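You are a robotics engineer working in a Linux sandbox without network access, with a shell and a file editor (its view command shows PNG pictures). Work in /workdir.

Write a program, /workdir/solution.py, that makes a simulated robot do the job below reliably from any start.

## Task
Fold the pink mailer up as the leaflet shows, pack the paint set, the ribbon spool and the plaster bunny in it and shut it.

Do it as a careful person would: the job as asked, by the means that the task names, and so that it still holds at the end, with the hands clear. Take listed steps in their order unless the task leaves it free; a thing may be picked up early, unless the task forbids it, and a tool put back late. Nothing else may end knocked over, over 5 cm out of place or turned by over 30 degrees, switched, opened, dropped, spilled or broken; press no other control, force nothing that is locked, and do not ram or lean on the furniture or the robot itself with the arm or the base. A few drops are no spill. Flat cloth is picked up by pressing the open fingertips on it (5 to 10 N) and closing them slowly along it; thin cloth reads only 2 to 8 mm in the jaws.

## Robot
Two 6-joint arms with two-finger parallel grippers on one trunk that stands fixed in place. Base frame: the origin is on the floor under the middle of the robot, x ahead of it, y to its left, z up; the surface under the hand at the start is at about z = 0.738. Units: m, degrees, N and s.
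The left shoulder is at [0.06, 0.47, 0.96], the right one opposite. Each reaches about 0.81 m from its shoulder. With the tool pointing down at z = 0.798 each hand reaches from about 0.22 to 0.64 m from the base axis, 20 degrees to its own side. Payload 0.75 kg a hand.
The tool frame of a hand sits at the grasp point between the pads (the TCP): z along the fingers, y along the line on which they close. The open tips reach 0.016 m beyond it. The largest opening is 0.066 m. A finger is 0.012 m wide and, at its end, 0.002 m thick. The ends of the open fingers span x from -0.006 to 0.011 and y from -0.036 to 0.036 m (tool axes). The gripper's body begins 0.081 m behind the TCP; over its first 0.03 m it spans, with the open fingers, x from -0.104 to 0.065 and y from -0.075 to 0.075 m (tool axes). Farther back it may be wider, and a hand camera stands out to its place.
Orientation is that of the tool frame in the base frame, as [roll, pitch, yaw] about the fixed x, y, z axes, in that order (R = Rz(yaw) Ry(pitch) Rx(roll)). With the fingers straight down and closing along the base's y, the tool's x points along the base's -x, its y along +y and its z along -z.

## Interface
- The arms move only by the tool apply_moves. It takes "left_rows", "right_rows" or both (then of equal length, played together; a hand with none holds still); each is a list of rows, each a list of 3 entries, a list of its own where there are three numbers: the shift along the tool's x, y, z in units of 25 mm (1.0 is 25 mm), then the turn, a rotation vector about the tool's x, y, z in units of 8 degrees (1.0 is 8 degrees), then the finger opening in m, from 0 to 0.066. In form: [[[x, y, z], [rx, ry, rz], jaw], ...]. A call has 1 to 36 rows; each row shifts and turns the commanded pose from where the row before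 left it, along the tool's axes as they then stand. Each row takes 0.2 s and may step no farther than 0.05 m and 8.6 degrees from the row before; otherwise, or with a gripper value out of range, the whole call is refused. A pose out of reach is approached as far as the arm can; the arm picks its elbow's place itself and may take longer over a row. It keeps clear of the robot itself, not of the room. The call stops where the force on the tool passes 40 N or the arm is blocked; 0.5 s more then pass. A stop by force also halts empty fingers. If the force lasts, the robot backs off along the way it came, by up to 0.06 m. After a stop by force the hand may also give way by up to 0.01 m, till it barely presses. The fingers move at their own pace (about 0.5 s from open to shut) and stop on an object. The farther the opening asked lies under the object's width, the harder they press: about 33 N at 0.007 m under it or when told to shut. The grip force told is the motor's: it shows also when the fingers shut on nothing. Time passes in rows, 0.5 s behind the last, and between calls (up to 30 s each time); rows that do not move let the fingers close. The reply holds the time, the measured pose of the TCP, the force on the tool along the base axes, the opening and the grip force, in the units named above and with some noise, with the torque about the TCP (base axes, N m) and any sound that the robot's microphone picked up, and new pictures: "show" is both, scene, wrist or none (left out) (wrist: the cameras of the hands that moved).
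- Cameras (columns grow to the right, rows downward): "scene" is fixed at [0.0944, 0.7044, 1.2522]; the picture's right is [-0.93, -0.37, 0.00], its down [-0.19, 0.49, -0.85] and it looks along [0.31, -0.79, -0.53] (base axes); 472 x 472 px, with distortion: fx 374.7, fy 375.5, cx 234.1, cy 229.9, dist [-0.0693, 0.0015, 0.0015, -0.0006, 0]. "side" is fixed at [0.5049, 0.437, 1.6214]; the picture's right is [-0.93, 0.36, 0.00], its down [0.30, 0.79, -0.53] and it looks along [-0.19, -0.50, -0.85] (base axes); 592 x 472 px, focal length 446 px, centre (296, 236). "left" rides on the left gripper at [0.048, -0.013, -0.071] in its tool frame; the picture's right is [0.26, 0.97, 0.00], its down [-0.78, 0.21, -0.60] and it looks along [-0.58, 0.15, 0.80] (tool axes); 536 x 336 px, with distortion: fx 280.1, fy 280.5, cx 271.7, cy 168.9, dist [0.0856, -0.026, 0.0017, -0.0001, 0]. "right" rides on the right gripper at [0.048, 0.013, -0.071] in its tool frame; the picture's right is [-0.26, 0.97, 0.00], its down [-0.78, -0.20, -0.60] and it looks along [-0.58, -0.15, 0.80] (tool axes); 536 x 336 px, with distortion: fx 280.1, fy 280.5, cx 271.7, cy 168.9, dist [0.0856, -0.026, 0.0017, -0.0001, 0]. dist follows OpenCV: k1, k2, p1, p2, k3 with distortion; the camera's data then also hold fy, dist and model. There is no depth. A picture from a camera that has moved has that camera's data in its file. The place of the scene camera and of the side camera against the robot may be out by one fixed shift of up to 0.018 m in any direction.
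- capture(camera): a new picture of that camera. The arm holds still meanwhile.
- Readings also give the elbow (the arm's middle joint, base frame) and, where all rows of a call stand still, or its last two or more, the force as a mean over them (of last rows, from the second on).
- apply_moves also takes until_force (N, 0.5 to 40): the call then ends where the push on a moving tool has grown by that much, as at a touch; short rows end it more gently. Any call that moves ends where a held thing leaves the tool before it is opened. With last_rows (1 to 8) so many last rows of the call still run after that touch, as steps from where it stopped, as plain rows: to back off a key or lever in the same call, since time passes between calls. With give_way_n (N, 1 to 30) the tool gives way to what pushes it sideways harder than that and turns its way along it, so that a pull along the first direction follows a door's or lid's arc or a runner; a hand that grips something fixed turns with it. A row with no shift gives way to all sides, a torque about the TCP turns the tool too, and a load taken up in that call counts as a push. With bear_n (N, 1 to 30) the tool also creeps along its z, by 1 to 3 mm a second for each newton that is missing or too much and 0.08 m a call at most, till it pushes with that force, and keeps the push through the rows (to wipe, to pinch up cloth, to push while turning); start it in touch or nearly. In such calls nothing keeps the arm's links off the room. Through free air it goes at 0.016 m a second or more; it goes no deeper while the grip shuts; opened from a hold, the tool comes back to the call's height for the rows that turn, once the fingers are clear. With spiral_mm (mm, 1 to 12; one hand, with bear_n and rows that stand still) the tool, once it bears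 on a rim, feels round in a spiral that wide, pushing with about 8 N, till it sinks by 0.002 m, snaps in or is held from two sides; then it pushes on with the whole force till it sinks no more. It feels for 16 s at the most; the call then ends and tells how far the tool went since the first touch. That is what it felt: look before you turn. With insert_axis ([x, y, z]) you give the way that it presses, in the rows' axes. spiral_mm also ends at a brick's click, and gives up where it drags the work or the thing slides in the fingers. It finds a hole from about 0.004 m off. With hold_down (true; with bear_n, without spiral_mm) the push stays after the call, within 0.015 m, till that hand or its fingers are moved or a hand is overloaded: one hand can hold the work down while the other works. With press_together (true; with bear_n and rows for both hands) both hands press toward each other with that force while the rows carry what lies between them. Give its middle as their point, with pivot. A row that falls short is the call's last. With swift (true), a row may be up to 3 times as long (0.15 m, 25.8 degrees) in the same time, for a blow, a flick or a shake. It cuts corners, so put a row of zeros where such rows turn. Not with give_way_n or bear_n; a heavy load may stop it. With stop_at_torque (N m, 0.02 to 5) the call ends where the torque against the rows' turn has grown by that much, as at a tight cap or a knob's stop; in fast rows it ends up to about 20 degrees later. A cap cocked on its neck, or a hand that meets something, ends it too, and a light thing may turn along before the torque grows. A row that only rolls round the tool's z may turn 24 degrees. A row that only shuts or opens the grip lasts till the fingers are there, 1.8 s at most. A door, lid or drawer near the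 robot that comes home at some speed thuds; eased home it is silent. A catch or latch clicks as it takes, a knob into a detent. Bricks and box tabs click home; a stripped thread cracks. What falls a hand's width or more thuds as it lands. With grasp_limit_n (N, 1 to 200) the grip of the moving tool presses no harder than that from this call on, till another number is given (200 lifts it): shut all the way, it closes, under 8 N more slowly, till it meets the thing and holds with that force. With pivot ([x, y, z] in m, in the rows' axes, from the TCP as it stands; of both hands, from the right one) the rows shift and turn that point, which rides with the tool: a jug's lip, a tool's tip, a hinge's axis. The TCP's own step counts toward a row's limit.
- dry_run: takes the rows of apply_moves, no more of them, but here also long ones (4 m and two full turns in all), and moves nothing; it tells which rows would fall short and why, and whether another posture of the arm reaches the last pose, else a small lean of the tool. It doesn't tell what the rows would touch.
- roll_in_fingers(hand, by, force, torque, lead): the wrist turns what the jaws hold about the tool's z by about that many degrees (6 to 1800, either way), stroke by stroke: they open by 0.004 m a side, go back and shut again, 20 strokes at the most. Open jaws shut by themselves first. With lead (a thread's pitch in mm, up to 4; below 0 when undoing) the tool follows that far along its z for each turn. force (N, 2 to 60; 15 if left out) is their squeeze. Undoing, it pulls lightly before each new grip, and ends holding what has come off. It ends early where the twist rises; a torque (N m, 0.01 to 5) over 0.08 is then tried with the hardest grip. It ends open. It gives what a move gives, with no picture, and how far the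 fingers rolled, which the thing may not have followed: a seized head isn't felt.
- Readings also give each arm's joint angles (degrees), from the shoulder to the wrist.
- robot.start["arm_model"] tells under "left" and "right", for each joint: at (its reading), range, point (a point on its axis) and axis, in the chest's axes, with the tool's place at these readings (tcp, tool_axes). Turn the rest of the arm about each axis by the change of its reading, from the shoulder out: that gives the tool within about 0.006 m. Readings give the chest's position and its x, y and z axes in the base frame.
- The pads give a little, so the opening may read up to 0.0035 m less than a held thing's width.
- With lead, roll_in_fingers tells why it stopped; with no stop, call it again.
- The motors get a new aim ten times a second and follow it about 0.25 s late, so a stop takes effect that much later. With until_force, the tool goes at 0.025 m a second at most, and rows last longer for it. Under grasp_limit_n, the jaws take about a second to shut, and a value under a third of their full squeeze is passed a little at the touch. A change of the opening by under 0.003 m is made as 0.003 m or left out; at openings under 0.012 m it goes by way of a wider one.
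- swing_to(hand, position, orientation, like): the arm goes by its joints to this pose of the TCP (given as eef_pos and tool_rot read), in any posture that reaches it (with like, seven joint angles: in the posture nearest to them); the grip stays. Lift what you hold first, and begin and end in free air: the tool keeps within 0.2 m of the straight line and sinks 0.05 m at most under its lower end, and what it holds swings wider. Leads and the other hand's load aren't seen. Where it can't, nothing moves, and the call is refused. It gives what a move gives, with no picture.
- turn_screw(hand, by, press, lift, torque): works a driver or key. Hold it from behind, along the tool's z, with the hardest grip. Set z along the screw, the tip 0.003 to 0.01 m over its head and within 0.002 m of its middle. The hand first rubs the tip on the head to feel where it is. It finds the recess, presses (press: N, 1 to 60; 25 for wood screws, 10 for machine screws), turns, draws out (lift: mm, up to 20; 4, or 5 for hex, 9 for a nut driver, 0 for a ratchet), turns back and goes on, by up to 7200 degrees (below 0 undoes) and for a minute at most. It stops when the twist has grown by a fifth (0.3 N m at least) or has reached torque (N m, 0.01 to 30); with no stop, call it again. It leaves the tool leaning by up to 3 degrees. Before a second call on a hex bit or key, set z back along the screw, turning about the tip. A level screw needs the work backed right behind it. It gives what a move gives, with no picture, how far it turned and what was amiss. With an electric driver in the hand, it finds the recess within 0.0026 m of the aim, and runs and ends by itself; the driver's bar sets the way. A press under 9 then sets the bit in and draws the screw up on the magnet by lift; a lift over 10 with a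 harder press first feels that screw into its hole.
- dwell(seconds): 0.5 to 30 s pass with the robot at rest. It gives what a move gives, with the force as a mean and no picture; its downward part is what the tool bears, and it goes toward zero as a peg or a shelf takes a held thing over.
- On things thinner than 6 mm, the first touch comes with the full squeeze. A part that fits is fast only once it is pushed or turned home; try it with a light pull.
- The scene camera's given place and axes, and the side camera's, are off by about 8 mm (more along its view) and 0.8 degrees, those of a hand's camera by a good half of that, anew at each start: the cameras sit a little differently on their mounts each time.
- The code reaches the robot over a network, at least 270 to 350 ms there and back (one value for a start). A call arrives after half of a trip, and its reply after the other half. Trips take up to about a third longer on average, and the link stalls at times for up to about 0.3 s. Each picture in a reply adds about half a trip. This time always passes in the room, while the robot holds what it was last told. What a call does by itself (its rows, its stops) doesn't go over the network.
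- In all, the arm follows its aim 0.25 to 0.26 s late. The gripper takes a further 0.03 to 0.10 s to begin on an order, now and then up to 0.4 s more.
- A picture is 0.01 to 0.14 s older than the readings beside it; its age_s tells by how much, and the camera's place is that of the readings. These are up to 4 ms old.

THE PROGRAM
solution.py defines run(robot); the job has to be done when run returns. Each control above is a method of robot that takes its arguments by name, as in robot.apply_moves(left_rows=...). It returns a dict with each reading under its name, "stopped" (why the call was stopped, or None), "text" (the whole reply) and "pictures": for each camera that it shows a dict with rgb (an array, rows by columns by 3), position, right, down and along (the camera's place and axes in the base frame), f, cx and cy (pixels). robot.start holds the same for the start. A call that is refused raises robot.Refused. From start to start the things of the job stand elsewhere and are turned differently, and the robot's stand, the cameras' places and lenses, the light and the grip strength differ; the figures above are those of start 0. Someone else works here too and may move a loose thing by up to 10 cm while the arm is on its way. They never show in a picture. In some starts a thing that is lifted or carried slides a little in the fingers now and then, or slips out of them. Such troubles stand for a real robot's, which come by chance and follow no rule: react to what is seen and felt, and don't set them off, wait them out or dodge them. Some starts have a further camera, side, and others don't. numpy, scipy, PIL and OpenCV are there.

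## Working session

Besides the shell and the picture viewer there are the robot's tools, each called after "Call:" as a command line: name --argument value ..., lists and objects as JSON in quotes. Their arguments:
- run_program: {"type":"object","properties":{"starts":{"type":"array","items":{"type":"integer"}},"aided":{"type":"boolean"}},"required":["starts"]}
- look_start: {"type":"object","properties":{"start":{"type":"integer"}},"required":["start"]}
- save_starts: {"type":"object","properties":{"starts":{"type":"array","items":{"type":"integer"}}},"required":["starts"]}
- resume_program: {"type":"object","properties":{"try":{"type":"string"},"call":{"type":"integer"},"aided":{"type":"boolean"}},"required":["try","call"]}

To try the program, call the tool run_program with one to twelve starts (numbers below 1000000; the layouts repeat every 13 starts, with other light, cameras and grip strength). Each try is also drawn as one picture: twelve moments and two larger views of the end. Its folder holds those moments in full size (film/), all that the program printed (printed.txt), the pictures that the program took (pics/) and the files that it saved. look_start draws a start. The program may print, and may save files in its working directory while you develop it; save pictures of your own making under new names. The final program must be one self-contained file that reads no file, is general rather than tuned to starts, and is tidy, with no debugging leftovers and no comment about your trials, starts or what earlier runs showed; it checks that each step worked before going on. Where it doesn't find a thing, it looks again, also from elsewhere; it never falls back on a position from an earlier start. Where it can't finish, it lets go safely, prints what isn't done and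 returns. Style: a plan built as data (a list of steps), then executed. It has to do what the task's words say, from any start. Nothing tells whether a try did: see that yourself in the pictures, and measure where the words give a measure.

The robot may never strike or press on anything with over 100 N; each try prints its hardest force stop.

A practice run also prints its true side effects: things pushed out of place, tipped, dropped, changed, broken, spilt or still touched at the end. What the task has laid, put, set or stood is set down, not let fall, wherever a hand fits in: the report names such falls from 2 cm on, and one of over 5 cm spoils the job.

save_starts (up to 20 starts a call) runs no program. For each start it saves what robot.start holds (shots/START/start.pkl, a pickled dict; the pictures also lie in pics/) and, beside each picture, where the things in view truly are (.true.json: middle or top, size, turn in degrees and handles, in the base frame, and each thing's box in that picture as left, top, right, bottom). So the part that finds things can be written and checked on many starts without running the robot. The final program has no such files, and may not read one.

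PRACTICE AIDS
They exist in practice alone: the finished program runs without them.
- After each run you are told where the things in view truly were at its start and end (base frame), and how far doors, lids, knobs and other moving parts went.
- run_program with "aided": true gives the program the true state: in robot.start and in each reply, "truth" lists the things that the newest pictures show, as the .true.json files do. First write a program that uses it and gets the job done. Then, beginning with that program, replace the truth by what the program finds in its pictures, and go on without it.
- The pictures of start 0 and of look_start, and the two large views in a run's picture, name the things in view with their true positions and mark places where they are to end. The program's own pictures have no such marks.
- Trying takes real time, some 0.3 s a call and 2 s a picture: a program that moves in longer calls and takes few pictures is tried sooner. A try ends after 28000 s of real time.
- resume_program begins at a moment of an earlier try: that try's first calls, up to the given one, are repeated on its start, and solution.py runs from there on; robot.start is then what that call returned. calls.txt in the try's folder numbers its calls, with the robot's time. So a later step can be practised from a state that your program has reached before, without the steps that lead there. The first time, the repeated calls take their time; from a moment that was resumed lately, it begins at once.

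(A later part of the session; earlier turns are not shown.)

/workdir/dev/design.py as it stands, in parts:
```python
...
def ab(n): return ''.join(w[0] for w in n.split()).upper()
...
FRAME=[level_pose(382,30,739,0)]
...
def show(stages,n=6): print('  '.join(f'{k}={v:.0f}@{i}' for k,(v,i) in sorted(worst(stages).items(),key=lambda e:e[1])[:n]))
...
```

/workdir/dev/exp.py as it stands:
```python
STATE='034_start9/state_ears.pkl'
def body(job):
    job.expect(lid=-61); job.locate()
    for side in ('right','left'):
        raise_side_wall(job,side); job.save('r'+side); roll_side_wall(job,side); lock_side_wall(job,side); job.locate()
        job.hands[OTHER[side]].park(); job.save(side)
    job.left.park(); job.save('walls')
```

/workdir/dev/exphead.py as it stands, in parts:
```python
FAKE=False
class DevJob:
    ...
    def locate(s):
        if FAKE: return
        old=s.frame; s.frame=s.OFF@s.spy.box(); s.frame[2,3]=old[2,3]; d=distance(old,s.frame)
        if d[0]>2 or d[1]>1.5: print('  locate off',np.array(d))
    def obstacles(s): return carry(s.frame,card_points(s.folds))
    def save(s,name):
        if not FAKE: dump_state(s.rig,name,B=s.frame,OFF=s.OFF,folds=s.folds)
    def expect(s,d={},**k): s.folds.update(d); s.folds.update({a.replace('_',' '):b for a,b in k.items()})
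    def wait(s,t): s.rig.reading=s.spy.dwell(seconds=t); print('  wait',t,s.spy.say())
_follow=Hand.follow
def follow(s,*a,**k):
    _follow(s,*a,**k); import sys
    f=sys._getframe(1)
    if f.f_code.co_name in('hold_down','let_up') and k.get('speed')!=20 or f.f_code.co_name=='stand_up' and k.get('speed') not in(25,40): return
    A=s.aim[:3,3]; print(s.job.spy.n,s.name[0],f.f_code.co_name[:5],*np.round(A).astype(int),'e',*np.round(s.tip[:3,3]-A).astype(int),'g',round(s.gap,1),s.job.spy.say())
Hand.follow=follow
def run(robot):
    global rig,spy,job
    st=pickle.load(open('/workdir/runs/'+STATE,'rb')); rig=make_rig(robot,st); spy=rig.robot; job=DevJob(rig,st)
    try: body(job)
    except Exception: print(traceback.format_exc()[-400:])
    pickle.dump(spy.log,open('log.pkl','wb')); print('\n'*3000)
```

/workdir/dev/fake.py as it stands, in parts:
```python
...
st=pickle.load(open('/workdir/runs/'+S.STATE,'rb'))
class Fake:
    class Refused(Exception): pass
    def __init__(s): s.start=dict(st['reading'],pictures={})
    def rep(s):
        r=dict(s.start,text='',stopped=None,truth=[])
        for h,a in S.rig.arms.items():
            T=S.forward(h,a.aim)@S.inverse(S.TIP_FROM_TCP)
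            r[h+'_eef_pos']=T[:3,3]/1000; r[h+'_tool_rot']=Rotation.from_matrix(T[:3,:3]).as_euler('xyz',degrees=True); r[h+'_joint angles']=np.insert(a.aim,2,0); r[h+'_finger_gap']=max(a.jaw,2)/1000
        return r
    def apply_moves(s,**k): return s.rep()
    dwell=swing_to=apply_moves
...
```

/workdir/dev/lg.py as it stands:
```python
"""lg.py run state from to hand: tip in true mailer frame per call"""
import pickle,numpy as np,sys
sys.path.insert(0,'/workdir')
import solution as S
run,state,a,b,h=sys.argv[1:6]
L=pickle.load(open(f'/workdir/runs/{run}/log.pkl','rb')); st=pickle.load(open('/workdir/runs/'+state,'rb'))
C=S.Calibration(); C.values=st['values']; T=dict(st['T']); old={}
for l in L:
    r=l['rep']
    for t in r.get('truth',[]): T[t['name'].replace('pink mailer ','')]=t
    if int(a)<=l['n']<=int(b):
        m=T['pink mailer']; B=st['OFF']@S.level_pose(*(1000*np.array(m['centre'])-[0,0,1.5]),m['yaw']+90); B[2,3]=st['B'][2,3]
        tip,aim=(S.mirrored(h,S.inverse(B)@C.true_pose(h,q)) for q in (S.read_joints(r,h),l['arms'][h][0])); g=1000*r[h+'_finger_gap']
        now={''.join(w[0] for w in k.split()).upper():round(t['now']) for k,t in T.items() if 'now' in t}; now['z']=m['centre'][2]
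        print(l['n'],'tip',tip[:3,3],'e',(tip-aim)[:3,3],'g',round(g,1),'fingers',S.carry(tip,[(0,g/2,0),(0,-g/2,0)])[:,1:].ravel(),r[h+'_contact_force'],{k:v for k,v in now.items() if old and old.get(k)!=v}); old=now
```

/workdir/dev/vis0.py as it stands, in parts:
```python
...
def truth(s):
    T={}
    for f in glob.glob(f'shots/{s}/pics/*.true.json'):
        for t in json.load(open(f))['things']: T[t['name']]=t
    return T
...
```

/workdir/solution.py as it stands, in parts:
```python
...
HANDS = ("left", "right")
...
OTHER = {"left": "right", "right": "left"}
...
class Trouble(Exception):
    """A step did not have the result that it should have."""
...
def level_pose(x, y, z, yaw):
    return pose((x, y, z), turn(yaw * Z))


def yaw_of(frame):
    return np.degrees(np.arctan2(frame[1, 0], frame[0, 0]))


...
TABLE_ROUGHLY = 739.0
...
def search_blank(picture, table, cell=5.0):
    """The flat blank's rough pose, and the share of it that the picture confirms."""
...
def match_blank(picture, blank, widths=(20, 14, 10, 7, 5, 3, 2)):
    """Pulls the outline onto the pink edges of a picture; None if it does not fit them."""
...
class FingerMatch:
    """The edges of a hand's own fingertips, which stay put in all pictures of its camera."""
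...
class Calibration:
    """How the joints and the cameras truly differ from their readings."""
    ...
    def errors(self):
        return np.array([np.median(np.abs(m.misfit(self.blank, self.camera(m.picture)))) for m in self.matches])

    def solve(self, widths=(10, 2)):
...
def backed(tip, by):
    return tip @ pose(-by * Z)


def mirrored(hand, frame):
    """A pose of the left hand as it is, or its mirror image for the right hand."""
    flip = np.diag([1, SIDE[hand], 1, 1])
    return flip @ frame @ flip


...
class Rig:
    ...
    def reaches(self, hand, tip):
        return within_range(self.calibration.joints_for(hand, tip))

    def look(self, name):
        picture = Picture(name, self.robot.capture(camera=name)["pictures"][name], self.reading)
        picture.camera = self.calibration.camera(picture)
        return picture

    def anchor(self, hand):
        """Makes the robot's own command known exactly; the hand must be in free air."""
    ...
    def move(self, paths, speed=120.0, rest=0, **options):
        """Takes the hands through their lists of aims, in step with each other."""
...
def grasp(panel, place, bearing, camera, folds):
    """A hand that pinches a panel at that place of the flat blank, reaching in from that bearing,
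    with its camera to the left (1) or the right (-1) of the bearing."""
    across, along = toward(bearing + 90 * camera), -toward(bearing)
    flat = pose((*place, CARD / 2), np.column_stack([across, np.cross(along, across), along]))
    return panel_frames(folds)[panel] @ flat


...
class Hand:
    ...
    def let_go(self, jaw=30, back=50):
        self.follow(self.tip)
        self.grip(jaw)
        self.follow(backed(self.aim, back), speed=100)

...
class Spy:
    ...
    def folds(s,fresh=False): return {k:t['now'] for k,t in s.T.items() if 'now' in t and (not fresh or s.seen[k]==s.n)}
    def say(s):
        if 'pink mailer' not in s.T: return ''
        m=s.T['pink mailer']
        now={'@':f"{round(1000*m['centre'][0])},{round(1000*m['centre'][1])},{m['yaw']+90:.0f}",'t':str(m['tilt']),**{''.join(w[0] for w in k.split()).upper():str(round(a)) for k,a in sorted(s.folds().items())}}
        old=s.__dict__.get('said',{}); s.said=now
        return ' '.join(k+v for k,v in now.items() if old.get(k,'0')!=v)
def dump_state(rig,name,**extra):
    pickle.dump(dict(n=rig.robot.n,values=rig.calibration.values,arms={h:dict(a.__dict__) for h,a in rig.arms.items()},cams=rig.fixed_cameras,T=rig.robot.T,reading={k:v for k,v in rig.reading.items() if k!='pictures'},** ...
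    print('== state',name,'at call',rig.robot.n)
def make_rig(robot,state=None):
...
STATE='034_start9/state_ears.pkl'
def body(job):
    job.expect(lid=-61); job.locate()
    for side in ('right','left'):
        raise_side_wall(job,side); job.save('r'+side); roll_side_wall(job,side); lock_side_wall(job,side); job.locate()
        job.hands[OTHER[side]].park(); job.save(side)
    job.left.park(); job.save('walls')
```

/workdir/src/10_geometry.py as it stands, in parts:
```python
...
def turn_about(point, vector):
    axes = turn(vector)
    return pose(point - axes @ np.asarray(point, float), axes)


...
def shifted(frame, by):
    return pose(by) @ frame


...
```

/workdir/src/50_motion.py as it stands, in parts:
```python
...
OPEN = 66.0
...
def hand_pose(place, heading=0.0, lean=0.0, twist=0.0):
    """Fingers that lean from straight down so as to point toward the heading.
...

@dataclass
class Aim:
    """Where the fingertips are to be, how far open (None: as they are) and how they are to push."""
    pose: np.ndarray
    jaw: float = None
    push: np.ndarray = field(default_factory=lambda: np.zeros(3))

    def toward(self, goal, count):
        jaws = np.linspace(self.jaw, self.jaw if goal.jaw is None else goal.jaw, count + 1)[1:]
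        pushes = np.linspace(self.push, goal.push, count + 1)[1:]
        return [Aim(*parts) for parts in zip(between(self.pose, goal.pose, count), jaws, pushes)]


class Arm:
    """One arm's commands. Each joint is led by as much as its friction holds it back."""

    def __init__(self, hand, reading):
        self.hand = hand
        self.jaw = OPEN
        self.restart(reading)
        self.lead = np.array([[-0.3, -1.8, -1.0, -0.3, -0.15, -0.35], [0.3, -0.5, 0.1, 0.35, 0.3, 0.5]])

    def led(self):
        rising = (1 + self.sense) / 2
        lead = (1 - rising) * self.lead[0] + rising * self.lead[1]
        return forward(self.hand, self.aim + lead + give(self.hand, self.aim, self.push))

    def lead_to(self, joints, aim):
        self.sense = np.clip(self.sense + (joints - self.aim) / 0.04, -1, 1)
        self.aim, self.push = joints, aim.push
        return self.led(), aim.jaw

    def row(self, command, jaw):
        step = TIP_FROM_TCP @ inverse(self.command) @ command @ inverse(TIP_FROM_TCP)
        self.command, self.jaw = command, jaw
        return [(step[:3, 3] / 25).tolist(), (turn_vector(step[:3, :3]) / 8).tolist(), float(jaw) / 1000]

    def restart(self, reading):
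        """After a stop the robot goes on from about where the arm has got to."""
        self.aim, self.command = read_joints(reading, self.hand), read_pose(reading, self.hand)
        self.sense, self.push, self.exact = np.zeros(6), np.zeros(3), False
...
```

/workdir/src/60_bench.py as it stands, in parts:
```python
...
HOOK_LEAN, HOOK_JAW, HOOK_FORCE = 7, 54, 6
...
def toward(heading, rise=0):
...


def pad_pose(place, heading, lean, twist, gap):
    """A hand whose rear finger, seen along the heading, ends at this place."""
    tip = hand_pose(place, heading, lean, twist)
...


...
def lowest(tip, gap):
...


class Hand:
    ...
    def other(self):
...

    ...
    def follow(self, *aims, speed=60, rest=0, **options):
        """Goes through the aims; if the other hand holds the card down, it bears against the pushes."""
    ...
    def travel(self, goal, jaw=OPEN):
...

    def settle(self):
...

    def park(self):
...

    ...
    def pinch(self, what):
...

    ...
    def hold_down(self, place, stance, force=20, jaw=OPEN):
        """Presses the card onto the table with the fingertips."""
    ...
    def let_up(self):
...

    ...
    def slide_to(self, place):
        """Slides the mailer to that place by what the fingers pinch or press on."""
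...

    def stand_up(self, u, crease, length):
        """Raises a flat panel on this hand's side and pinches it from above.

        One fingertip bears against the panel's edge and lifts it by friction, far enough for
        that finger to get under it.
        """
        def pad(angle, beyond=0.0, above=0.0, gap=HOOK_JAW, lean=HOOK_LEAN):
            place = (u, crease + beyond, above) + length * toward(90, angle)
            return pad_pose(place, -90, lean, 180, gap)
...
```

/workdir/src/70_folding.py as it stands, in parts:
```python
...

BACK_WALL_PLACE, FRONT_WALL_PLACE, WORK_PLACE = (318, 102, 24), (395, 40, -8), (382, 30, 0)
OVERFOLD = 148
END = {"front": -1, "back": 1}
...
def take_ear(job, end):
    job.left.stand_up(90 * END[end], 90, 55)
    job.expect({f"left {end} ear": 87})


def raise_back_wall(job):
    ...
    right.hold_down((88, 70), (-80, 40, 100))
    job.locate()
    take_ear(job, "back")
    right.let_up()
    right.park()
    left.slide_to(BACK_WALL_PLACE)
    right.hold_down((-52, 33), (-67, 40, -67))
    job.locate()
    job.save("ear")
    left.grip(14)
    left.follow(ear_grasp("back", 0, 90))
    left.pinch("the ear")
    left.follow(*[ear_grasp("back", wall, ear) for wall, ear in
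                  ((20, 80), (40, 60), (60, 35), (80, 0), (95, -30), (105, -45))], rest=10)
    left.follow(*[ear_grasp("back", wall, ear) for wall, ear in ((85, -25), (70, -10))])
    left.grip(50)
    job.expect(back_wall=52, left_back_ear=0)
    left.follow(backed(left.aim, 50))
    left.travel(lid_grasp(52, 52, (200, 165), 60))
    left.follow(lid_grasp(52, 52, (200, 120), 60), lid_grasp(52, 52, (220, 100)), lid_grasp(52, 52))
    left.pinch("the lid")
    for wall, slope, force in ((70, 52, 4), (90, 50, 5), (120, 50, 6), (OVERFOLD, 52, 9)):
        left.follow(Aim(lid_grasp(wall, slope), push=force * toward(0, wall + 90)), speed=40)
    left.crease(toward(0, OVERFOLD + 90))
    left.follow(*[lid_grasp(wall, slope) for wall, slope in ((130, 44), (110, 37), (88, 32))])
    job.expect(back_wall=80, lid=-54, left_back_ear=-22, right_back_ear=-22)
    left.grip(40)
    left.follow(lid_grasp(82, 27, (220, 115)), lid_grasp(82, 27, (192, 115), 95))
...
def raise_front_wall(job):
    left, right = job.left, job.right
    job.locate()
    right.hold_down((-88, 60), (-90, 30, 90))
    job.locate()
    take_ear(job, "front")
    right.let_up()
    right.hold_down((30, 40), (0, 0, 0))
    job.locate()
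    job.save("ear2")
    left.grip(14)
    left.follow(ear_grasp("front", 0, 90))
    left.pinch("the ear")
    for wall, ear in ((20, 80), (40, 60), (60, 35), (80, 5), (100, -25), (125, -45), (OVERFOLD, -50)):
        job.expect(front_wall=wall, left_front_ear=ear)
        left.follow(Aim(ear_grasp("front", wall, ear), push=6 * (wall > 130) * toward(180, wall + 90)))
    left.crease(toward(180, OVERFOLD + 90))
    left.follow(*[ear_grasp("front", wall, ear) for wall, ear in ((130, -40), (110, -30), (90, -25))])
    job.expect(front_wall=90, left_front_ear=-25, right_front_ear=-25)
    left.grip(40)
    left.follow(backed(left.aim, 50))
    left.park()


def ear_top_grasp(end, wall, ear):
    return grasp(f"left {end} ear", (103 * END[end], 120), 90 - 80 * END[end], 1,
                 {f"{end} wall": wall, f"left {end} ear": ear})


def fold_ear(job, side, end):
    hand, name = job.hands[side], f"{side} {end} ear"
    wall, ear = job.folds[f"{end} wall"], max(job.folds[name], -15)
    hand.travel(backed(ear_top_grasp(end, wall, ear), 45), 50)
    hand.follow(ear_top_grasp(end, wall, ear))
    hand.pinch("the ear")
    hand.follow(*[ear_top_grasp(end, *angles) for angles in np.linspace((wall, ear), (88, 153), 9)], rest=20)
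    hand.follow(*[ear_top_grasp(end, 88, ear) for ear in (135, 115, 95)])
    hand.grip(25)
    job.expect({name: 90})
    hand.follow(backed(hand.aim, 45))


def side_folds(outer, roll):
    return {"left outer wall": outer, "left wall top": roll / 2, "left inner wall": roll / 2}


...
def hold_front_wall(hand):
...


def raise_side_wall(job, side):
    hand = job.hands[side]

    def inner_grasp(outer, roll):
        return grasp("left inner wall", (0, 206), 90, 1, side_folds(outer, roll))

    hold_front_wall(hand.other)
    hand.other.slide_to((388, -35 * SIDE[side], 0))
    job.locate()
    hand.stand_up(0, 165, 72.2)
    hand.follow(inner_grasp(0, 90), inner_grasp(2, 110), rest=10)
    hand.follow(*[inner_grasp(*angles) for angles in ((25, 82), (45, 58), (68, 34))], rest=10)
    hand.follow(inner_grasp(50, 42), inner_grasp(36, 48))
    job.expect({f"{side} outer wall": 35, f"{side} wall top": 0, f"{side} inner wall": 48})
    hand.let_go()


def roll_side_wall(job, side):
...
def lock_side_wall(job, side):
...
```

```bash
cd /workdir && python3 - <<'E'
s=open('src/60_bench.py').read()
a=s.index("    def stand_up(")
s=s[:a].rstrip()+'''


@dataclass
class FlatPanel:
    """A panel that lies flat on a hand's side of the mailer, to be stood up by its outer edge."""
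    hand: Hand
    u: float
    crease: float
    length: float

    def pad(self, angle, beyond=0.0, above=0.0, gap=HOOK_JAW, lean=HOOK_LEAN):
        """The hand with its outer fingertip at the edge of the panel when that is raised so far."""
        place = (self.u, self.crease + beyond, above) + self.length * toward(90, angle)
        return pad_pose(place, -90, lean, 180, gap)

    def hook(self):
        """Bears against the edge with one fingertip and lifts it by friction, so that it stays ajar."""
        def lifting(angles):
            return [Aim(self.pad(angle), push=-HOOK_FORCE * toward(90, max(angle - 8, 0.75 * angle)))
                    for angle in angles]

        hand = self.hand
        hand.travel(self.pad(0, 3.5, 25, OPEN))
        hand.follow(self.pad(0, 3.5, 7, OPEN), speed=50)
        hand.settle()
        for _ in range(6):
            height = lowest(hand.tip, OPEN)
            if height < 0.5:
                break
            hand.follow(shifted(hand.aim, -max(0.7, 0.8 * height) * Z), speed=20)
        hand.follow(Aim(hand.aim, HOOK_JAW), rest=1)
        hand.follow(Aim(shifted(hand.aim, 2.5 * Y), push=-HOOK_FORCE * Y - 2 * Z))
        hand.follow(*lifting((0, 4)), speed=3)
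        hand.follow(*lifting((8, 14, 20)), speed=10)
        hand.follow(*lifting((30, 40, 50)), speed=25, rest=5)
        hand.follow(self.pad(50), self.pad(50, 25), self.pad(22, 9, 13), self.pad(22, 9, -16))

    def sweep_up(self, start, under, force):
        """Swings the panel upright with its edge on the outer finger's pad, and pinches it from above."""
        def upright(depth):
            return hand_pose((self.u, self.crease, self.length - depth), twist=180)

        self.hand.follow(*[Aim(self.pad(angle, 0, -under, lean=lean), push=-push * toward(90, angle / 2))
                           for angle, lean, push in np.linspace((start, HOOK_LEAN, force), (64, 0, 1), 5)],
                         Aim(upright(20), 14), upright(30), speed=40)
        self.hand.pinch("the raised panel")
'''
open('src/60_bench.py','w').write(s)
s=open('src/70_folding.py').read()
s=s.replace("    job.left.stand_up(90 * END[end], 90, 55)\n","    ear = FlatPanel(job.left, 90 * END[end], 90, 55)\n    ear.hook()\n    ear.sweep_up(22, 17, 1)\n")
s=s.replace("    hand.stand_up(0, 165, 72.2)\n",'''    wall, held = FlatPanel(hand, 0, 165, 72.2), hand.other.aim
    hand.travel(wall.pad(0, 8, 25, OPEN))
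    hand.follow(wall.pad(0, 8, 4, OPEN))
    hand.settle()
    hand.other.follow(turn_about((59, 0, 0), 12 * Y) @ held)
    hand.follow(Aim(wall.pad(0, -3, 4), HOOK_JAW), Aim(wall.pad(0, -3, 4), push=-2 * Y), speed=20)
    hand.other.follow(held, Aim(held, push=-8 * Z))
    wall.sweep_up(12, 11, 5)
''')
open('src/70_folding.py','w').write(s)
s=open('dev/exphead.py').read()
s=s.replace("=='stand_up' and k.get('speed') not in(25,40)","=='hook' and k.get('speed')!=25")
open('dev/exphead.py','w').write(s)
E
./mk
```

```text
calls 92 ok
```

Call:
resume_program --try "034_start9" --call 179 --aided true

```text
start 9: the program ran to its end; ended at 688 s after 94 calls; force stops 0; side effects: none; picture: runs/052_start9/film.png
truly, at the start (base frame, m): pink mailer middle [0.335, -0.019, 0.742], turned -77.0 degrees; paint set middle [0.558, -0.388, 0.757], turned -171.0 degrees; pink mailer inside top [0.339, -0.018, 0.744], turned -77.0 degrees; ribbon spool middle [0.55, -0.318, 0.756], turned -174.0 degrees; plaster bunny middle [0.566, -0.468, 0.776], turned -84.0 degrees; pink mailer back wall middle [0.426, 0.001, 0.742], turned to -0.0 degrees (shut 90.0, open 0.0); pink mailer left outer wall middle [0.307, 0.106, 0.742], turned to -0.0 degrees (shut 90.0, open 0.0); pink mailer left back ear middle [0.4, 0.114, 0.742], turned to 0.0 degrees (shut 90.0, open 0.0); pink mailer front wall middle [0.244, -0.04, 0.742], turned to 0.0 degrees (shut 90.0, open 0.0); pink mailer left wall top middle [0.299, 0.143, 0.742], turned to 0.0 degrees (shut 90.0, open 0.0); pink mailer left front ear middle [0.22, 0.074, 0.742], turned to -0.0 degrees (shut 90.0, open 0.0); pink mailer right outer wall middle [0.363, -0.144, 0.742], turned to -0.0 degrees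 (shut 90.0, open 0.0); pink mailer right back ear middle [0.45, -0.113, 0.742], turned to 0.0 degrees (shut 90.0, open 0.0); pink mailer lid middle [0.516, 0.021, 0.742], turned to -0.0 degrees (shut 90.0, open 0.0); pink mailer left inner wall middle [0.291, 0.179, 0.742], turned to 0.0 degrees (shut 90.0, open 0.0); pink mailer right front ear middle [0.27, -0.153, 0.742], turned to -0.0 degrees (shut 90.0, open 0.0)
truly, at the end (base frame, m): pink mailer middle [0.389, -0.031, 0.742], turned -91.0 degrees; paint set middle [0.558, -0.388, 0.757], turned -171.0 degrees; pink mailer inside top [0.393, -0.031, 0.744], turned -91.0 degrees; ribbon spool middle [0.55, -0.318, 0.756], turned -174.0 degrees; plaster bunny middle [0.566, -0.468, 0.776], turned -84.0 degrees; pink mailer right wall top middle [0.388, -0.122, 0.812], turned to 88.4 degrees (shut 90.0, open 0.0); pink mailer right front ear middle [0.355, -0.121, 0.776], turned to 89.5 degrees (shut 90.0, open 0.0); pink mailer right outer wall middle [0.388, -0.125, 0.777], turned to 89.6 degrees (shut 90.0, open 0.0); pink mailer right lid wing middle [0.501, -0.14, 0.836], turned to -12.7 degrees (shut 90.0, open 0.0); pink mailer right inner wall middle [0.388, -0.118, 0.778], turned to 91.1 degrees (shut 90.0, open 0.0); pink mailer right back ear middle [0.422, -0.122, 0.776], turned to 89.5 degrees (shut 90.0, open 0.0); pink mailer left wall top middle [0.39, 0.059, 0.812], turned to 89.3 degrees (shut 90.0, open 0.0); packing tray middle [0.558, -0.393, 0.747], turned -174.0 degrees; pink mailer left front ear middle [0.357, 0.059, 0.776], turned to 89.5 degrees (shut 90.0, open 0.0); pink mailer left outer wall middle [0.39, 0.062, 0.777], turned to 89.6 degrees (shut 90.0, open 0.0); pink mailer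 left lid wing middle [0.503, 0.074, 0.837], turned to -11.7 degrees (shut 90.0, open 0.0)
truly, parts that move: pink mailer back wall turns from 90 (shut) to 0 (open) degrees: -0 at the start, -0 to 88.8 on the way, 88.8 at the end; pink mailer left outer wall turns from 90 (shut) to 0 (open) degrees: -0 at the start, -4.9 to 90.4 on the way, 89.6 at the end; pink mailer left back ear turns from 90 (shut) to 0 (open) degrees: 0 at the start, 0 to 90.1 on the way, 89.5 at the end; pink mailer front wall turns from 90 (shut) to 0 (open) degrees: 0 at the start, 0 to 91.9 on the way, 88.9 at the end; pink mailer left wall top turns from 90 (shut) to 0 (open) degrees: 0 at the start, -1 to 90.4 on the way, 89.3 at the end; pink mailer left front ear turns from 90 (shut) to 0 (open) degrees: -0 at the start, -0 to 90.1 on the way, 89.5 at the end; pink mailer right outer wall turns from 90 (shut) to 0 (open) degrees: -0 at the start, -5.7 to 90.4 on the way, 89.6 at the end; pink mailer right back ear turns from 90 (shut) to 0 (open) degrees: 0 at the start, 0 to 90 on the way, 89.5 at the end
```

```bash
cd /workdir && ./out
```

```text
/workdir/runs/052_start9/
182 l hold_ -61 42 45 e 0 1 -1 g 31.0 @382,2,3 BW80 FW88 LBE87 LFE88 LLW-12 L-62 RBE87 RFE86 RLW-13 TF-1
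183 l grip -61 42 45 e 0 0 -1 g 1.9 @383,1,3
184 l hold_ -61 42 45 e 0 -1 -1 g 1.9 @383,0,3 LFE87
  locate off [3.6 1.2]
187 r raise 0 212 8 e -1 0 1 g 65.9 @392,40,0 BW76 L-60
191 l raise -54 38 71 e 0 2 -4 g 1.9 @393,38,1 t8 FW91 RIW3 ROW-5 RWT1
192 r raise 0 207 7 e 0 0 1 g 54.4 @393,40,1 BW75 FW92 RIW4 ROW-6 RWT2
193 l raise -67 38 45 e 2 4 -2 g 1.9 @391,41,1 t0 FW88 RIW1 ROW2 RWT1
194 r sweep 0 165 42 e 0 5 -2 g 14.4 @392,42,2 RIW54 ROW3 RWT22
195 r grip 0 165 42 e -3 3 -3 g 2.2 @391,41,1 RIW63 RWT23
196 r raise 0 152 44 e -2 2 -2 g 1.9 @392,41,1 RIW84 ROW7 RWT22
197 r raise 0 112 108 e -3 2 -6 g 1.9 @391,41,1 RFE87 RIW29 ROW67 RWT7
198 r raise 0 156 85 e -5 -4 -1 g 1.9 @391,40,1 t1 RFE86 RIW36 ROW41
199 r let_g -5 152 84 e 0 0 0 g 1.9 
200 r grip -5 152 84 e 0 0 0 g 30.1 @390,40,1 t0 BW74 ROW34
201 r let_g -5 157 134 e -2 -1 0 g 30.1 RIW38 ROW33
== state rright at call 201
203 r roll_ 30 97 70 e 1 3 -1 g 43.8 RBE88 RFE89 RIW52 ROW86 RWT12
204 r roll_ 30 90 38 e -1 -9 12 g 26.2 @389,40,1 RBE90 RFE90 RIW117 ROW90 RWT23
205 r grip 30 90 38 e -1 -8 12 g 25.9 @389,39,0 RBE89 RWT25
206 l let_g -67 42 44 e 0 0 0 g 1.9 BW75 FW87 RWT26
207 l grip -67 42 44 e 0 -1 1 g 30.1 RWT27
208 l let_g -69 70 85 e 1 0 1 g 30.1 BW76 RWT28
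  locate off [4.1 0. ]
211 l lock_ -34 -89 82 e -4 -2 -1 g 6.7 @390,39,0 BW78 L-59 RBE90 RIW118 RWT36
215 l lock_ -34 -89 77 e 2 1 2 g 5.1 @391,40,0 t1 BW80 RIW124 RWT37
216 r grip 34 88 38 e 1 -3 11 g 14.4 RWT40
217 l lock_ -34 -89 77 e 2 0 1 g 3.5 @391,39,1 t2 BW81 RIW122 RWT46
218 r lock_ 34 88 38 e 1 2 11 g 8.6 RWT56
219 r grip 34 88 38 e 1 0 11 g 14.1 BW82 RIW111 RWT57
220 r grip 34 88 38 e 2 0 10 g 12.2 RIW110 RWT62
221 l lock_ -34 -89 77 e 2 1 -1 g 3.5 RIW102 RWT72
222 r lock_ 34 88 38 e 2 1 11 g 9.9 t1 RIW107 RWT70
223 r grip 34 88 38 e 2 0 11 g 13.8 BW83
224 r grip 34 88 38 e 2 0 11 g 13.8 
225 l lock_ -34 -89 77 e 3 1 -1 g 2.9 
226 r lock_ 34 88 38 e 3 2 10 g 8.6 @391,38,1 RIW110
   ! 227 heard: click, click
227 r grip 34 88 38 e 3 1 10 g 14.4 t2 RIW99 RWT81
228 r grip 34 88 38 e 3 1 10 g 35.5 t1 BW84 FW88 RIW94 RWT86
229 l lock_ -61 -85 108 e -2 1 -6 g 7.0 @380,40,6 t0 BW88 L-58 RIW91 RWT88
230 r lock_ 34 88 93 e 0 3 -4 g 35.5 
  locate off [9.1 6. ]
== state right at call 231
233 r hold_ -61 42 45 e -1 1 0 g 29.4 
234 r grip -61 42 45 e 0 0 0 g 1.9 @380,39,6
235 r hold_ -61 42 45 e 0 0 0 g 1.9 
238 l raise 0 212 8 e -2 -1 0 g 65.6 @391,-34,0 t1
241 r raise -50 40 70 e 1 2 -2 g 1.9 @394,-34,0 t9 FW89 LIW5 LOW-5 LWT-1
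242 l raise 0 207 7 e 2 0 2 g 55.0 @393,-35,-1 LIW4 LOW-4 LWT0
243 r raise -62 40 45 e 3 4 0 g 1.9 @392,-37,0 t2 FW90 LIW1 LOW1
244 l sweep 0 165 42 e 3 4 1 g 13.8 @392,-38,-1 t0 FW88 LIW55 LWT23
245 l grip 0 165 42 e 0 2 1 g 1.9 @391,-37,-1 LIW62 LOW3 LWT24
246 l raise 0 152 44 e 1 1 -1 g 1.9 LIW84 LOW5 LWT23
247 l raise 0 112 108 e 0 3 -4 g 1.9 LIW30 LOW65 LWT8
248 l raise 0 156 85 e -2 -1 -1 g 1.9 @390,-36,0 LIW39 LOW38
249 l let_g -2 155 84 e -1 0 0 g 1.9 @389,-36,0
250 l grip -2 155 84 e -1 0 0 g 29.8 LOW31
251 l let_g -2 160 133 e 0 1 -2 g 29.8 
== state rleft at call 251
253 l roll_ 30 97 70 e 2 3 0 g 43.8 LBE89 LFE89 LIW55 LOW85 LWT13
254 l roll_ 30 90 38 e 1 -3 5 g 15.4 @389,-35,0 LBE90 LFE90 LIW132 LOW90 LWT31
255 l grip 30 90 38 e -1 0 5 g 11.8 @387,-34,0 LIW129 LWT42
256 r let_g -64 42 46 e 0 0 0 g 1.9 @387,-35,0 LIW127 LWT47
257 r grip -64 42 46 e 0 0 2 g 30.1 @388,-34,0 LIW124 LWT52
258 r let_g -65 71 87 e 0 -2 4 g 30.1 @388,-35,0 t1 LIW122 LWT57
  locate off [3.2 0. ]
261 r lock_ -34 -89 82 e -2 0 -3 g 6.1 @388,-34,0 t0 LIW121 LWT59
264 r lock_ -34 -89 77 e 2 0 0 g 4.5 @390,-33,0 LIW120
265 l grip 33 91 38 e 2 1 4 g 12.5 LIW107 LWT67
266 r lock_ -34 -89 77 e 2 -1 -1 g 2.9 LIW108 LWT69
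267 l lock_ 33 91 38 e 3 3 4 g 8.3 LIW107 LWT73
   ! 268 heard: click, click
268 l grip 33 91 38 e 2 3 3 g 14.4 @390,-32,-1 t2 BW89 FW89 LIW90 LWT90
269 l grip 33 91 38 e 3 2 4 g 36.5 
270 r lock_ -62 -86 107 e 0 0 -3 g 6.1 @389,-31,-1 t0 LWT89
271 l lock_ 33 91 93 e 1 4 -5 g 36.5 
  locate off [4.1 1. ]
== state left at call 272
== state walls at call 273
```

```bash
cd /workdir
cat > src/55_survey.py <<'E'


# ---------------------------------------------------------------- calibrating

HOME = hand_pose((330, 300, 980), twist=120)
VIEWS = (((0, 200, 230), -90, 0, 90), ((70, 110, 150), 0, 10, 130), ((0, 130, 130), -130, 25, 60),
         ((10, 60, 130), -60, 15, 180), ((100, 160, 140), -150, 20, 20), ((-10, 170, 120), -10, 25, 150),
         ((40, 190, 150), 150, 12, 80))


def calibrate(rig):
    """Looks at the flat blank from many sides to learn where it, the cameras and the fingers truly are."""
    rig.calibration = calibration = Calibration()
    rig.move({hand: [Aim(mirrored(hand, HOME), OPEN)] for hand in HANDS}, speed=200)
    for hand in HANDS:
        rig.anchor(hand)
    pictures = [rig.look(name) for name in rig.fixed_cameras]
    finds = [search_blank(picture, TABLE_ROUGHLY) for picture in pictures]
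    blank = max(finds, key=lambda find: find[0])[1]
    calibration.values["blank"] = np.r_[blank[:3, 3], yaw_of(blank)]
    calibration.matches += filter(None, [match_blank(picture, find[1], (7, 5, 3, 2)) for picture, find in zip(pictures, finds)])
    for hand in HANDS:
        pictures, matched = [], 0
        for view in VIEWS:
            tip = shifted(mirrored(hand, hand_pose(*view)), (320, blank[1, 3] / 2, TABLE_ROUGHLY))
            if not rig.reaches(hand, tip):
                continue
            rig.move({hand: [Aim(tip)]}, speed=150, rest=1)
            rig.settle(hand, tries=0)
            pictures.append(rig.look(hand))
            match = match_blank(pictures[-1], calibration.blank if matched else search_blank(pictures[-1], TABLE_ROUGHLY)[1])
            if match:
                matched += 1
                calibration.matches.append(match)
                calibration.solve()
        rig.move({hand: [Aim(mirrored(hand, HOME))]}, speed=200)
        if matched < 5:
            raise Trouble(f"the {hand} camera does not find the flat mailer")
        calibration.fingers[hand] = FingerMatch(pictures)
        calibration.values[hand] = calibration.fingers[hand].six
        calibration.solve()
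    if calibration.errors().max() > 3:
        raise Trouble("the pictures of the flat mailer do not agree")
E
python3 - <<'E'
s=open('/workdir/dev/exphead.py').read()
a=s.index("def run(robot)")
s=s[:a]+'''def run(robot):
    global rig,spy,job
    st=pickle.load(open('/workdir/runs/'+STATE,'rb')) if FAKE or robot.start['t']>1 else None
    rig=make_rig(robot,st); spy=rig.robot
    try:
        if not st: calibrate(rig); print('cal',rig.calibration.errors(),rig.fixed_cameras); dump_state(rig,'cal')
        job=DevJob(rig,st or {}); body(job)
    except Exception: print(traceback.format_exc()[-400:])
    pickle.dump(spy.log,open('log.pkl','wb')); print('\\n'*3000)
'''
s=s.replace("        if not FAKE: dump_state(s.rig,name,B=s.frame,OFF=s.OFF,folds=s.folds)","        if not FAKE: dump_state(s.rig,name,B=s.frame,OFF=s.OFF,folds=s.folds); s.spy.said={}; print('==  ',s.spy.say())")
s=s.replace("    def wait(s,t)","""    def shoot(s,name):
        if FAKE: return
        P=[(n,s.spy.capture(camera=n)['pictures'][n]) for n in (*s.rig.fixed_cameras,*HANDS)]; s.locate()
        pickle.dump(dict(P=P,reading={k:v for k,v in s.rig.reading.items() if k!='pictures'},values=s.rig.calibration.values,B=s.frame,true=s.spy.folds(),folds=s.folds,T=s.spy.T,OFF=s.OFF),open(f'shot_{name}.pkl','wb'))
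    def wait(s,t)""")
open('/workdir/dev/exphead.py','w').write(s)
s=open('/workdir/src/70_folding.py').read()
s=s.replace('''def ear_top_grasp(end, wall, ear):
    return grasp(f"left {end} ear", (103 * END[end], 120), 90 - 80 * END[end], 1,''','''def ear_top_grasp(end, wall, ear, slant=80):
    return grasp(f"left {end} ear", (103 * END[end], 120), 90 - slant * END[end], 1,''')
open('/workdir/src/70_folding.py','w').write(s)
E
grep -n "def body" -A25 runs/034_start9/solution.py 2>/dev/null | head -40; ls runs/034_start9; grep -v '^$' runs/033_start9/printed.txt | cut -c1-120 | head -60; grep -v '^$' runs/004_start9/printed.txt | sed -n 15,17p | cut -c1-600
```

```text
1092:def body(job):
1093-    job.expect(left_front_ear=-11,left_back_ear=-10,right_front_ear=-16)
1094-    job.locate()
1095-    job.right.hold_down((10,125),(-90,35,90),12)
1096-    fold_ear(job,'left','back')
1097-    fold_ear(job,'left','front')
1098-    job.left.follow(ear_top_grasp('front',88,90)); job.left.pinch('x')
1099-    job.right.let_up()
1100-    job.left.slide_to((375,0,0)); job.left.grip(25); job.left.follow(backed(job.left.aim,45))
1101-    job.left.hold_down((10,125),(-90,35,90),12)
1102-    job.locate()
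1103-    fold_ear(job,'right','back')
1104-    fold_ear(job,'right','front')
1105-    job.left.let_up(); job.left.park(); job.right.park(); job.wait(2)
1106-    job.save('ears')
calls.txt
film
film.png
log.pkl
printed.txt
solution.py
state_ears.pkl
41 r hold_ 88 70 6 e 1 0 0 g 65.9 @335,-19,13
47 l hook 90 116 4 e 0 2 -1 g 54.7 
48 l hook 90 118 4 e 0 -1 0 g 55.7 
49 l hook 90 99 46 e 0 2 -2 g 55.7 LBE48
50 l hook 90 126 45 e 1 -1 0 g 54.1 LBE22
51 l take_ 90 123 8 e 1 -1 1 g 54.1 
52 l take_ 92 90 25 e 0 3 -2 g 14.7 LBE78
53 l grip 92 90 25 e 0 1 -2 g 2.2 LBE88
62 r hold_ -52 33 6 e 1 0 0 g 65.9 @320,105,25 t1 BW-1 FW1 LBE90 RBE1 RFE1 ROW1
  locate off [2.8 0.1]
== state ear at call 62
63 l grip 89 92 26 e 1 0 1 g 14.1 @321,105,25 t0 BW0 FW0 LBE81
64 l raise 92 90 25 e 2 1 -1 g 14.1 LBE82
65 l grip 92 90 25 e 2 1 -1 g 1.9 LBE91
67 l raise 67 107 38 e 0 0 3 g 2.2 BW102 LBE-46
68 l raise 74 114 31 e 2 0 2 g 2.2 BW68 LBE-11
69 l grip 74 114 31 e 2 0 3 g 49.6 BW48 LBE-5 LLW1
70 l raise 92 148 62 e 3 0 2 g 49.6 
72 l raise 158 40 128 e 0 0 -1 g 65.9 
73 l grip 158 40 128 e 1 -1 -1 g 1.9 BW51
74 l raise 139 40 139 e -2 -1 3 g 2.6 BW66 L-9
75 l raise 118 40 141 e -1 -1 6 g 3.2 BW83 L-27 TF-1
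76 l raise 84 40 132 e -8 -2 2 g 2.6 BW123 L-70 ROW0
77 l raise 57 40 111 e 3 -1 2 g 1.9 BW145 LBE-22 L-94 RBE-20
78 l creas 57 40 111 e -4 -2 -2 g 1.9 BW152 LBE-47 L-98 RBE-45 RLW1
79 l creas 57 40 111 e -5 -2 -2 g 1.9 LLW2 RBE-46
80 l creas 57 40 111 e -5 -2 -2 g 1.9 LBE-48 RBE-47 RLW2
81 l creas 57 40 111 e -5 -2 -3 g 1.9 
82 l raise 139 40 119 e 2 -1 -1 g 1.9 BW86 LBE-9 LLW1 L-54 RBE-25 RLW1
83 l grip 139 40 119 e 2 -1 0 g 40.0 BW81
84 l raise 126 115 99 e 1 -3 0 g 40.0 
85 l grip 126 115 99 e 1 -2 0 g 1.9 
90 l grip 127 112 99 e 1 0 -1 g 40.0 @392,43,-7 BW78 LLW0 L-53
91 l raise 124 157 98 e 2 1 -4 g 40.0 
== state back at call 92
  locate off [2.5 0.1]
95 r hold_ -88 60 6 e -1 -1 1 g 65.9 @393,43,-7
100 l hook -90 116 4 e 0 2 0 g 55.0 
101 l hook -90 118 3 e 0 -1 1 g 55.7 
102 l hook -90 99 46 e 0 -4 3 g 55.0 LFE56
103 l hook -90 126 45 e 2 0 2 g 54.4 @392,43,-7 LFE26
104 l take_ -90 123 8 e 0 0 1 g 54.4 
105 l take_ -92 90 25 e 0 3 0 g 14.4 LFE79
106 l grip -92 90 25 e 0 1 0 g 2.2 LFE88
112 r hold_ 30 40 3 e 0 -1 0 g 65.6 @393,44,-7 LFE89
== state ear2 at call 112
113 l grip -92 89 25 e 0 1 0 g 14.1 @392,44,-7 LFE81
114 l raise -92 90 26 e -1 2 -1 g 14.1 LFE80
115 l grip -92 90 26 e -1 0 -1 g 1.9 LFE89
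116 l raise -82 94 35 e -1 0 -1 g 1.9 @393,44,-7 FW20 LFE80
117 l raise -71 102 39 e -1 0 -2 g 1.9 @393,44,-8 FW38 LFE60
118 l raise -64 110 37 e -3 1 -2 g 2.2 @393,44,-7 FW57 LFE36
119 l raise -63 114 34 e -2 1 -2 g 1.9 FW79 LFE6
120 l raise -63 112 36 e -4 1 -3 g 2.2 FW98 LFE-24
121 l raise -54 107 38 e -4 1 -2 g 1.9 FW124 LFE-44
122 l raise -41 105 35 e -3 2 -1 g 2.2 @393,44,-8 FW147 LFE-48 RFE-25
123 l creas -41 105 35 e -2 2 -2 g 2.2 FW148 RFE-30
124 l creas -41 105 35 e -2 2 -2 g 2.2 RFE-32
125 l creas -41 105 35 e -2 2 -2 g 2.2 
126 l creas -41 105 35 e -2 2 -2 g 2.2 RFE-33
[0.2 0.2 0.3 0.4 0.2 0.3 0.3 0.3 0.3 0.3 0.2 0.2 0.3 0.2 0.2 0.3] {'blank': array([334.6, -21.4, 741.2,  12.2]), 'scene': array([ -6. ,  -8.6, -13.9,   0.1,   0.3,  -0.4]), 'side': array([-12.5,  -3.1,   5. ,  -0.3,   0.5,  -0.2]), 'left': array([-4.3, -0.6, -9.1,  0.2, -0.7,  0.2]), 'right': array([ 5. ,  0.7, -3.6, -0. ,  0. ,  0.1]), 'left joints': array([-0.2, -0.2,  0.2,  1.1, -0.4, -1.7]), 'right joints': array([-1.1, -0.1,  0.2,  1.6,  1.2, -0.9])}
== state cal at call 35
/workdir/runs/004_start9 True
```

```bash
cd /workdir && python3 - <<'E'
s=open('/workdir/src/70_folding.py').read()
a=s.index("def fold_ear("); b=s.index("def side_folds")
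s=s[:a]+'''def fold_ear(job, side, end):
    hand, name = job.hands[side], f"{side} {end} ear"
    wall, ear = job.folds[f"{end} wall"], max(job.folds[name], -15)
    hand.travel(backed(ear_top_grasp(end, wall, ear, 38), 45), 44)
    hand.follow(ear_top_grasp(end, wall, ear, 38), Aim(ear_top_grasp(end, wall, 15, 42), 24),
                ear_top_grasp(end, wall, 45, 60), Aim(ear_top_grasp(end, 86, 65), 14))
    hand.pinch("the ear")
    hand.follow(*[ear_top_grasp(end, 88, ear) for ear in np.linspace(75, 153, 6)], rest=20)
    hand.follow(*[ear_top_grasp(end, 88, ear) for ear in (135, 115, 95)])
    job.expect({name: 90})
    hand.let_go()


'''+s[b:]
open('/workdir/src/70_folding.py','w').write(s)
E
cat src/[1-7]* dev/devkit.py dev/exphead.py dev/exp.py > solution.py
cat > tmp/d1.py <<'E'
import sys; sys.path.insert(0,'dev')
from design import *
import design
for pl in ((395,40,-8),(375,0,0),(375,38,-8),(360,38,-8),(360,38,0),(360,35,-15),(345,35,-10)):
  design.FRAME[0]=level_pose(pl[0],pl[1],739,pl[2])
  for side in HANDS:
    st=[]
    for end in ('back','front'):
      for ear,sl,g,bk in ((-15,38,44,45),(-15,38,44,0),(15,42,24,0),(45,60,24,0),(65,80,14,0),(110,80,3,0),(153,80,3,0),(95,80,30,50)):
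        F={'front wall':88,'back wall':78,'lid':-55,f'{side} {end} ear':ear}
        st.append(({side:(backed(ear_top_grasp(end,F[end+' wall'] if ear<60 else 88,ear,sl),bk),g,np.zeros(3)),OTHER[side]:(grasp("front wall", (-103, 42), 145, 1, {"front wall": 88}),3,-8*Z)},F,{side:(ab(f'{side} {end} ear'),ab(f'{end} wall')),OTHER[side]:('FW',)}))
    print(pl,side,end=' '); show(st,5)
E
python3 tmp/d1.py
```

```text
(395, 40, -8) left l:LLW.f=-4@1  r:RFE.f=3@0  hands=5@14  l:L.f=9@6  l:J2=18@1
(395, 40, -8) right r:q3=-6@6  r:RLW.f=-4@1  r:J2=3@6  l:LFE.f=3@0  hands=5@14
(375, 0, 0) left l:LLW.f=-4@1  r:RFE.f=3@0  hands=5@14  l:L.f=9@6  l:platform=19@8
(375, 0, 0) right r:RLW.f=-4@1  l:LFE.f=3@0  hands=5@14  r:L.f=9@6  r:platform=19@8
(375, 38, -8) left l:LLW.f=-4@1  r:RFE.f=3@0  hands=5@14  l:L.f=9@6  r:J5=21@0
(375, 38, -8) right r:RLW.f=-4@1  r:platform=-2@9  l:LFE.f=3@0  hands=5@14  r:q3=8@6
(360, 38, -8) left l:LLW.f=-4@1  r:RFE.f=3@0  hands=5@14  l:L.f=9@6  r:J5=18@0
(360, 38, -8) right r:platform=-12@9  r:RLW.f=-4@1  r:J4=1@9  l:LFE.f=3@0  hands=5@14
(360, 38, 0) left l:LLW.f=-4@1  r:RFE.f=3@0  hands=5@14  l:platform=7@8  l:L.f=9@6
(360, 38, 0) right r:RLW.f=-4@1  l:LFE.f=3@0  hands=5@14  r:platform=7@8  r:L.f=9@6
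(360, 35, -15) left l:LLW.f=-4@1  r:RFE.f=3@0  hands=5@14  r:J5=8@0  l:L.f=9@6
(360, 35, -15) right r:platform=-34@8  r:RLW.f=-4@1  l:LFE.f=3@0  hands=5@14  r:J4=6@9
(345, 35, -10) left l:LLW.f=-4@1  r:RFE.f=3@0  hands=5@14  r:platform=8@0  l:L.f=9@6
(345, 35, -10) right r:platform=-28@8  r:J4=-15@9  r:RLW.f=-4@1  l:LFE.f=3@0  hands=5@14
```

```bash
cd /workdir && python3 - <<'E'
s=open('/workdir/src/70_folding.py').read()
s=s.replace("ear, 38), 45), 44)","ear, 32), 45), 38)").replace("ear_top_grasp(end, wall, ear, 38), Aim(ear_top_grasp(end, wall, 15, 42), 24)","ear_top_grasp(end, wall, ear, 32), Aim(ear_top_grasp(end, wall, 15, 38), 24)")
s=s.replace("(-103, 42), 145","(-103, 47), 150")
s=s.replace("WORK_PLACE = (318, 102, 24), (395, 40, -8), (382, 30, 0)","EAR_PLACE = (318, 102, 24), (395, 40, -8), (368, 38, 0)")
s=s.replace("    hold_front_wall(hand.other)\n","")
s=s.replace('    job.save("ear")\n','').replace('    job.save("ear2")\n','')
s=s.replace("    left.follow(backed(left.aim, 50))\n    left.travel(lid_grasp","    left.follow(backed(left.aim, 50))\n    job.locate()\n    left.travel(lid_grasp")
open('/workdir/src/70_folding.py','w').write(s)
s=open('/workdir/dev/exphead.py').read()
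s=s.replace("        if d[0]>2 or d[1]>1.5: print('  locate off',np.array(d))","        if d[0]>4 or d[1]>2: print('  locate off',np.array(d))\n        if SHOOT: s.shoot(s.spy.n)")
s=s.replace("*HANDS)]; s.locate()","*HANDS)]").replace("FAKE=False","FAKE=False; SHOOT=False; QUIET=False")
s=s.replace("    f=sys._getframe(1)\n","    f=sys._getframe(1)\n    if QUIET: return\n")
open('/workdir/dev/exphead.py','w').write(s)
E
cat > dev/exp.py <<'E'
STATE='004_start9/state_cal.pkl'; SHOOT=True; QUIET=True
def body(job):
    raise_back_wall(job); job.save('back'); raise_front_wall(job); job.save('front')
    job.right.let_up(); job.right.park(); job.locate()
    hold_front_wall(job.right); job.right.slide_to(EAR_PLACE); job.locate()
    fold_ear(job,'left','back'); fold_ear(job,'left','front'); job.right.let_go(); job.right.park(); job.locate()
    hold_front_wall(job.left); job.locate()
    fold_ear(job,'right','back'); fold_ear(job,'right','front'); job.right.park(); job.save('ears')
    for side in ('right','left'):
        if side=='left': hold_front_wall(job.right)
        raise_side_wall(job,side); job.save('r'+side); roll_side_wall(job,side); lock_side_wall(job,side)
        job.hands[OTHER[side]].park(); job.locate(); job.save(side)
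    job.left.park(); job.locate(); job.save('walls')
E
./mk
```

```text
calls 228 okVET left.follow(Aim(lid_grasp(wall, slope), push=for | l:LLW.rail=2@4 /5
VET left.follow(Aim(lid_grasp(wall, slope), push=for | l:LLW.rail=-11@2 /5
VET left.crease(toward(0, OVERFOLD + 90)) | l:LLW.rail=-8@0 /1
VET left.follow(*[lid_grasp(wall, slope) for wall, s | l:L.rail=3@0 l:LLW.rail=-16@0 l:TF.D405=0@3 /9
VET right.hold_down((30, 40), (0, 0, 0)) | r:q3=39@21 /23
VET left.follow(ear_grasp("front", 0, 90)) | l:platform=9@6 /7
VET left.follow(Aim(ear_grasp("front", wall, ear), p | r:q3=40@0 /4
VET self.follow(self.tip, shifted(self.tip, 15 * Z), | r:q3=40@3 /4
VET hand.follow(*[ear_top_grasp(end, 88, ear) for ea | hands=6@16 /17
VET hand.follow(*[ear_top_grasp(end, 88, ear) for ea | r:q3=37@16 /17
VET hand.follow(*[ear_top_grasp(end, 88, ear) for ea | hands=6@16 /17
```

```bash
cd /workdir && python3 - <<'E'
s=open('dev/fake.py').read()
s=s.replace("class Fake:","""if os.environ.get('LAY'):
    from vis0 import truth
    m=truth(int(os.environ['LAY']))['pink mailer']; st['B']=S.level_pose(*(1000*np.array(m['centre'])-[0,0,1.5]),m['yaw']+90)
class Fake:""")
open('dev/fake.py','w').write(s)
E
cp dev/exp.py dev/exp_half.py
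cat > dev/exp.py <<'E'
STATE='004_start9/state_cal.pkl'
def body(job):
    left, right = job.left, job.right
    right.hold_down((88, 70), (-80, 40, 100)); take_ear(job, "back"); right.let_up(); right.park(); left.slide_to(BACK_WALL_PLACE)
E
./mk; for l in 0 1 2 3 4 5 6 7 8 10 11 12; do echo "-- $l"; LAY=$l python3 dev/fake.py 2>&1 | grep -v '^ ' | cut -c1-130; done
```

```text
calls 18 ok
-- 0
calls 18 ok
-- 1
calls 18 ok
-- 2
calls 18 ok
-- 3
calls 18 ok
-- 4
calls 18 ok
-- 5
calls 18 ok
-- 6
calls 18 ok
-- 7
calls 18 ok
-- 8
calls 18 ok
-- 10
calls 18 ok
-- 11
calls 18 ok
-- 12
calls 18 ok
```

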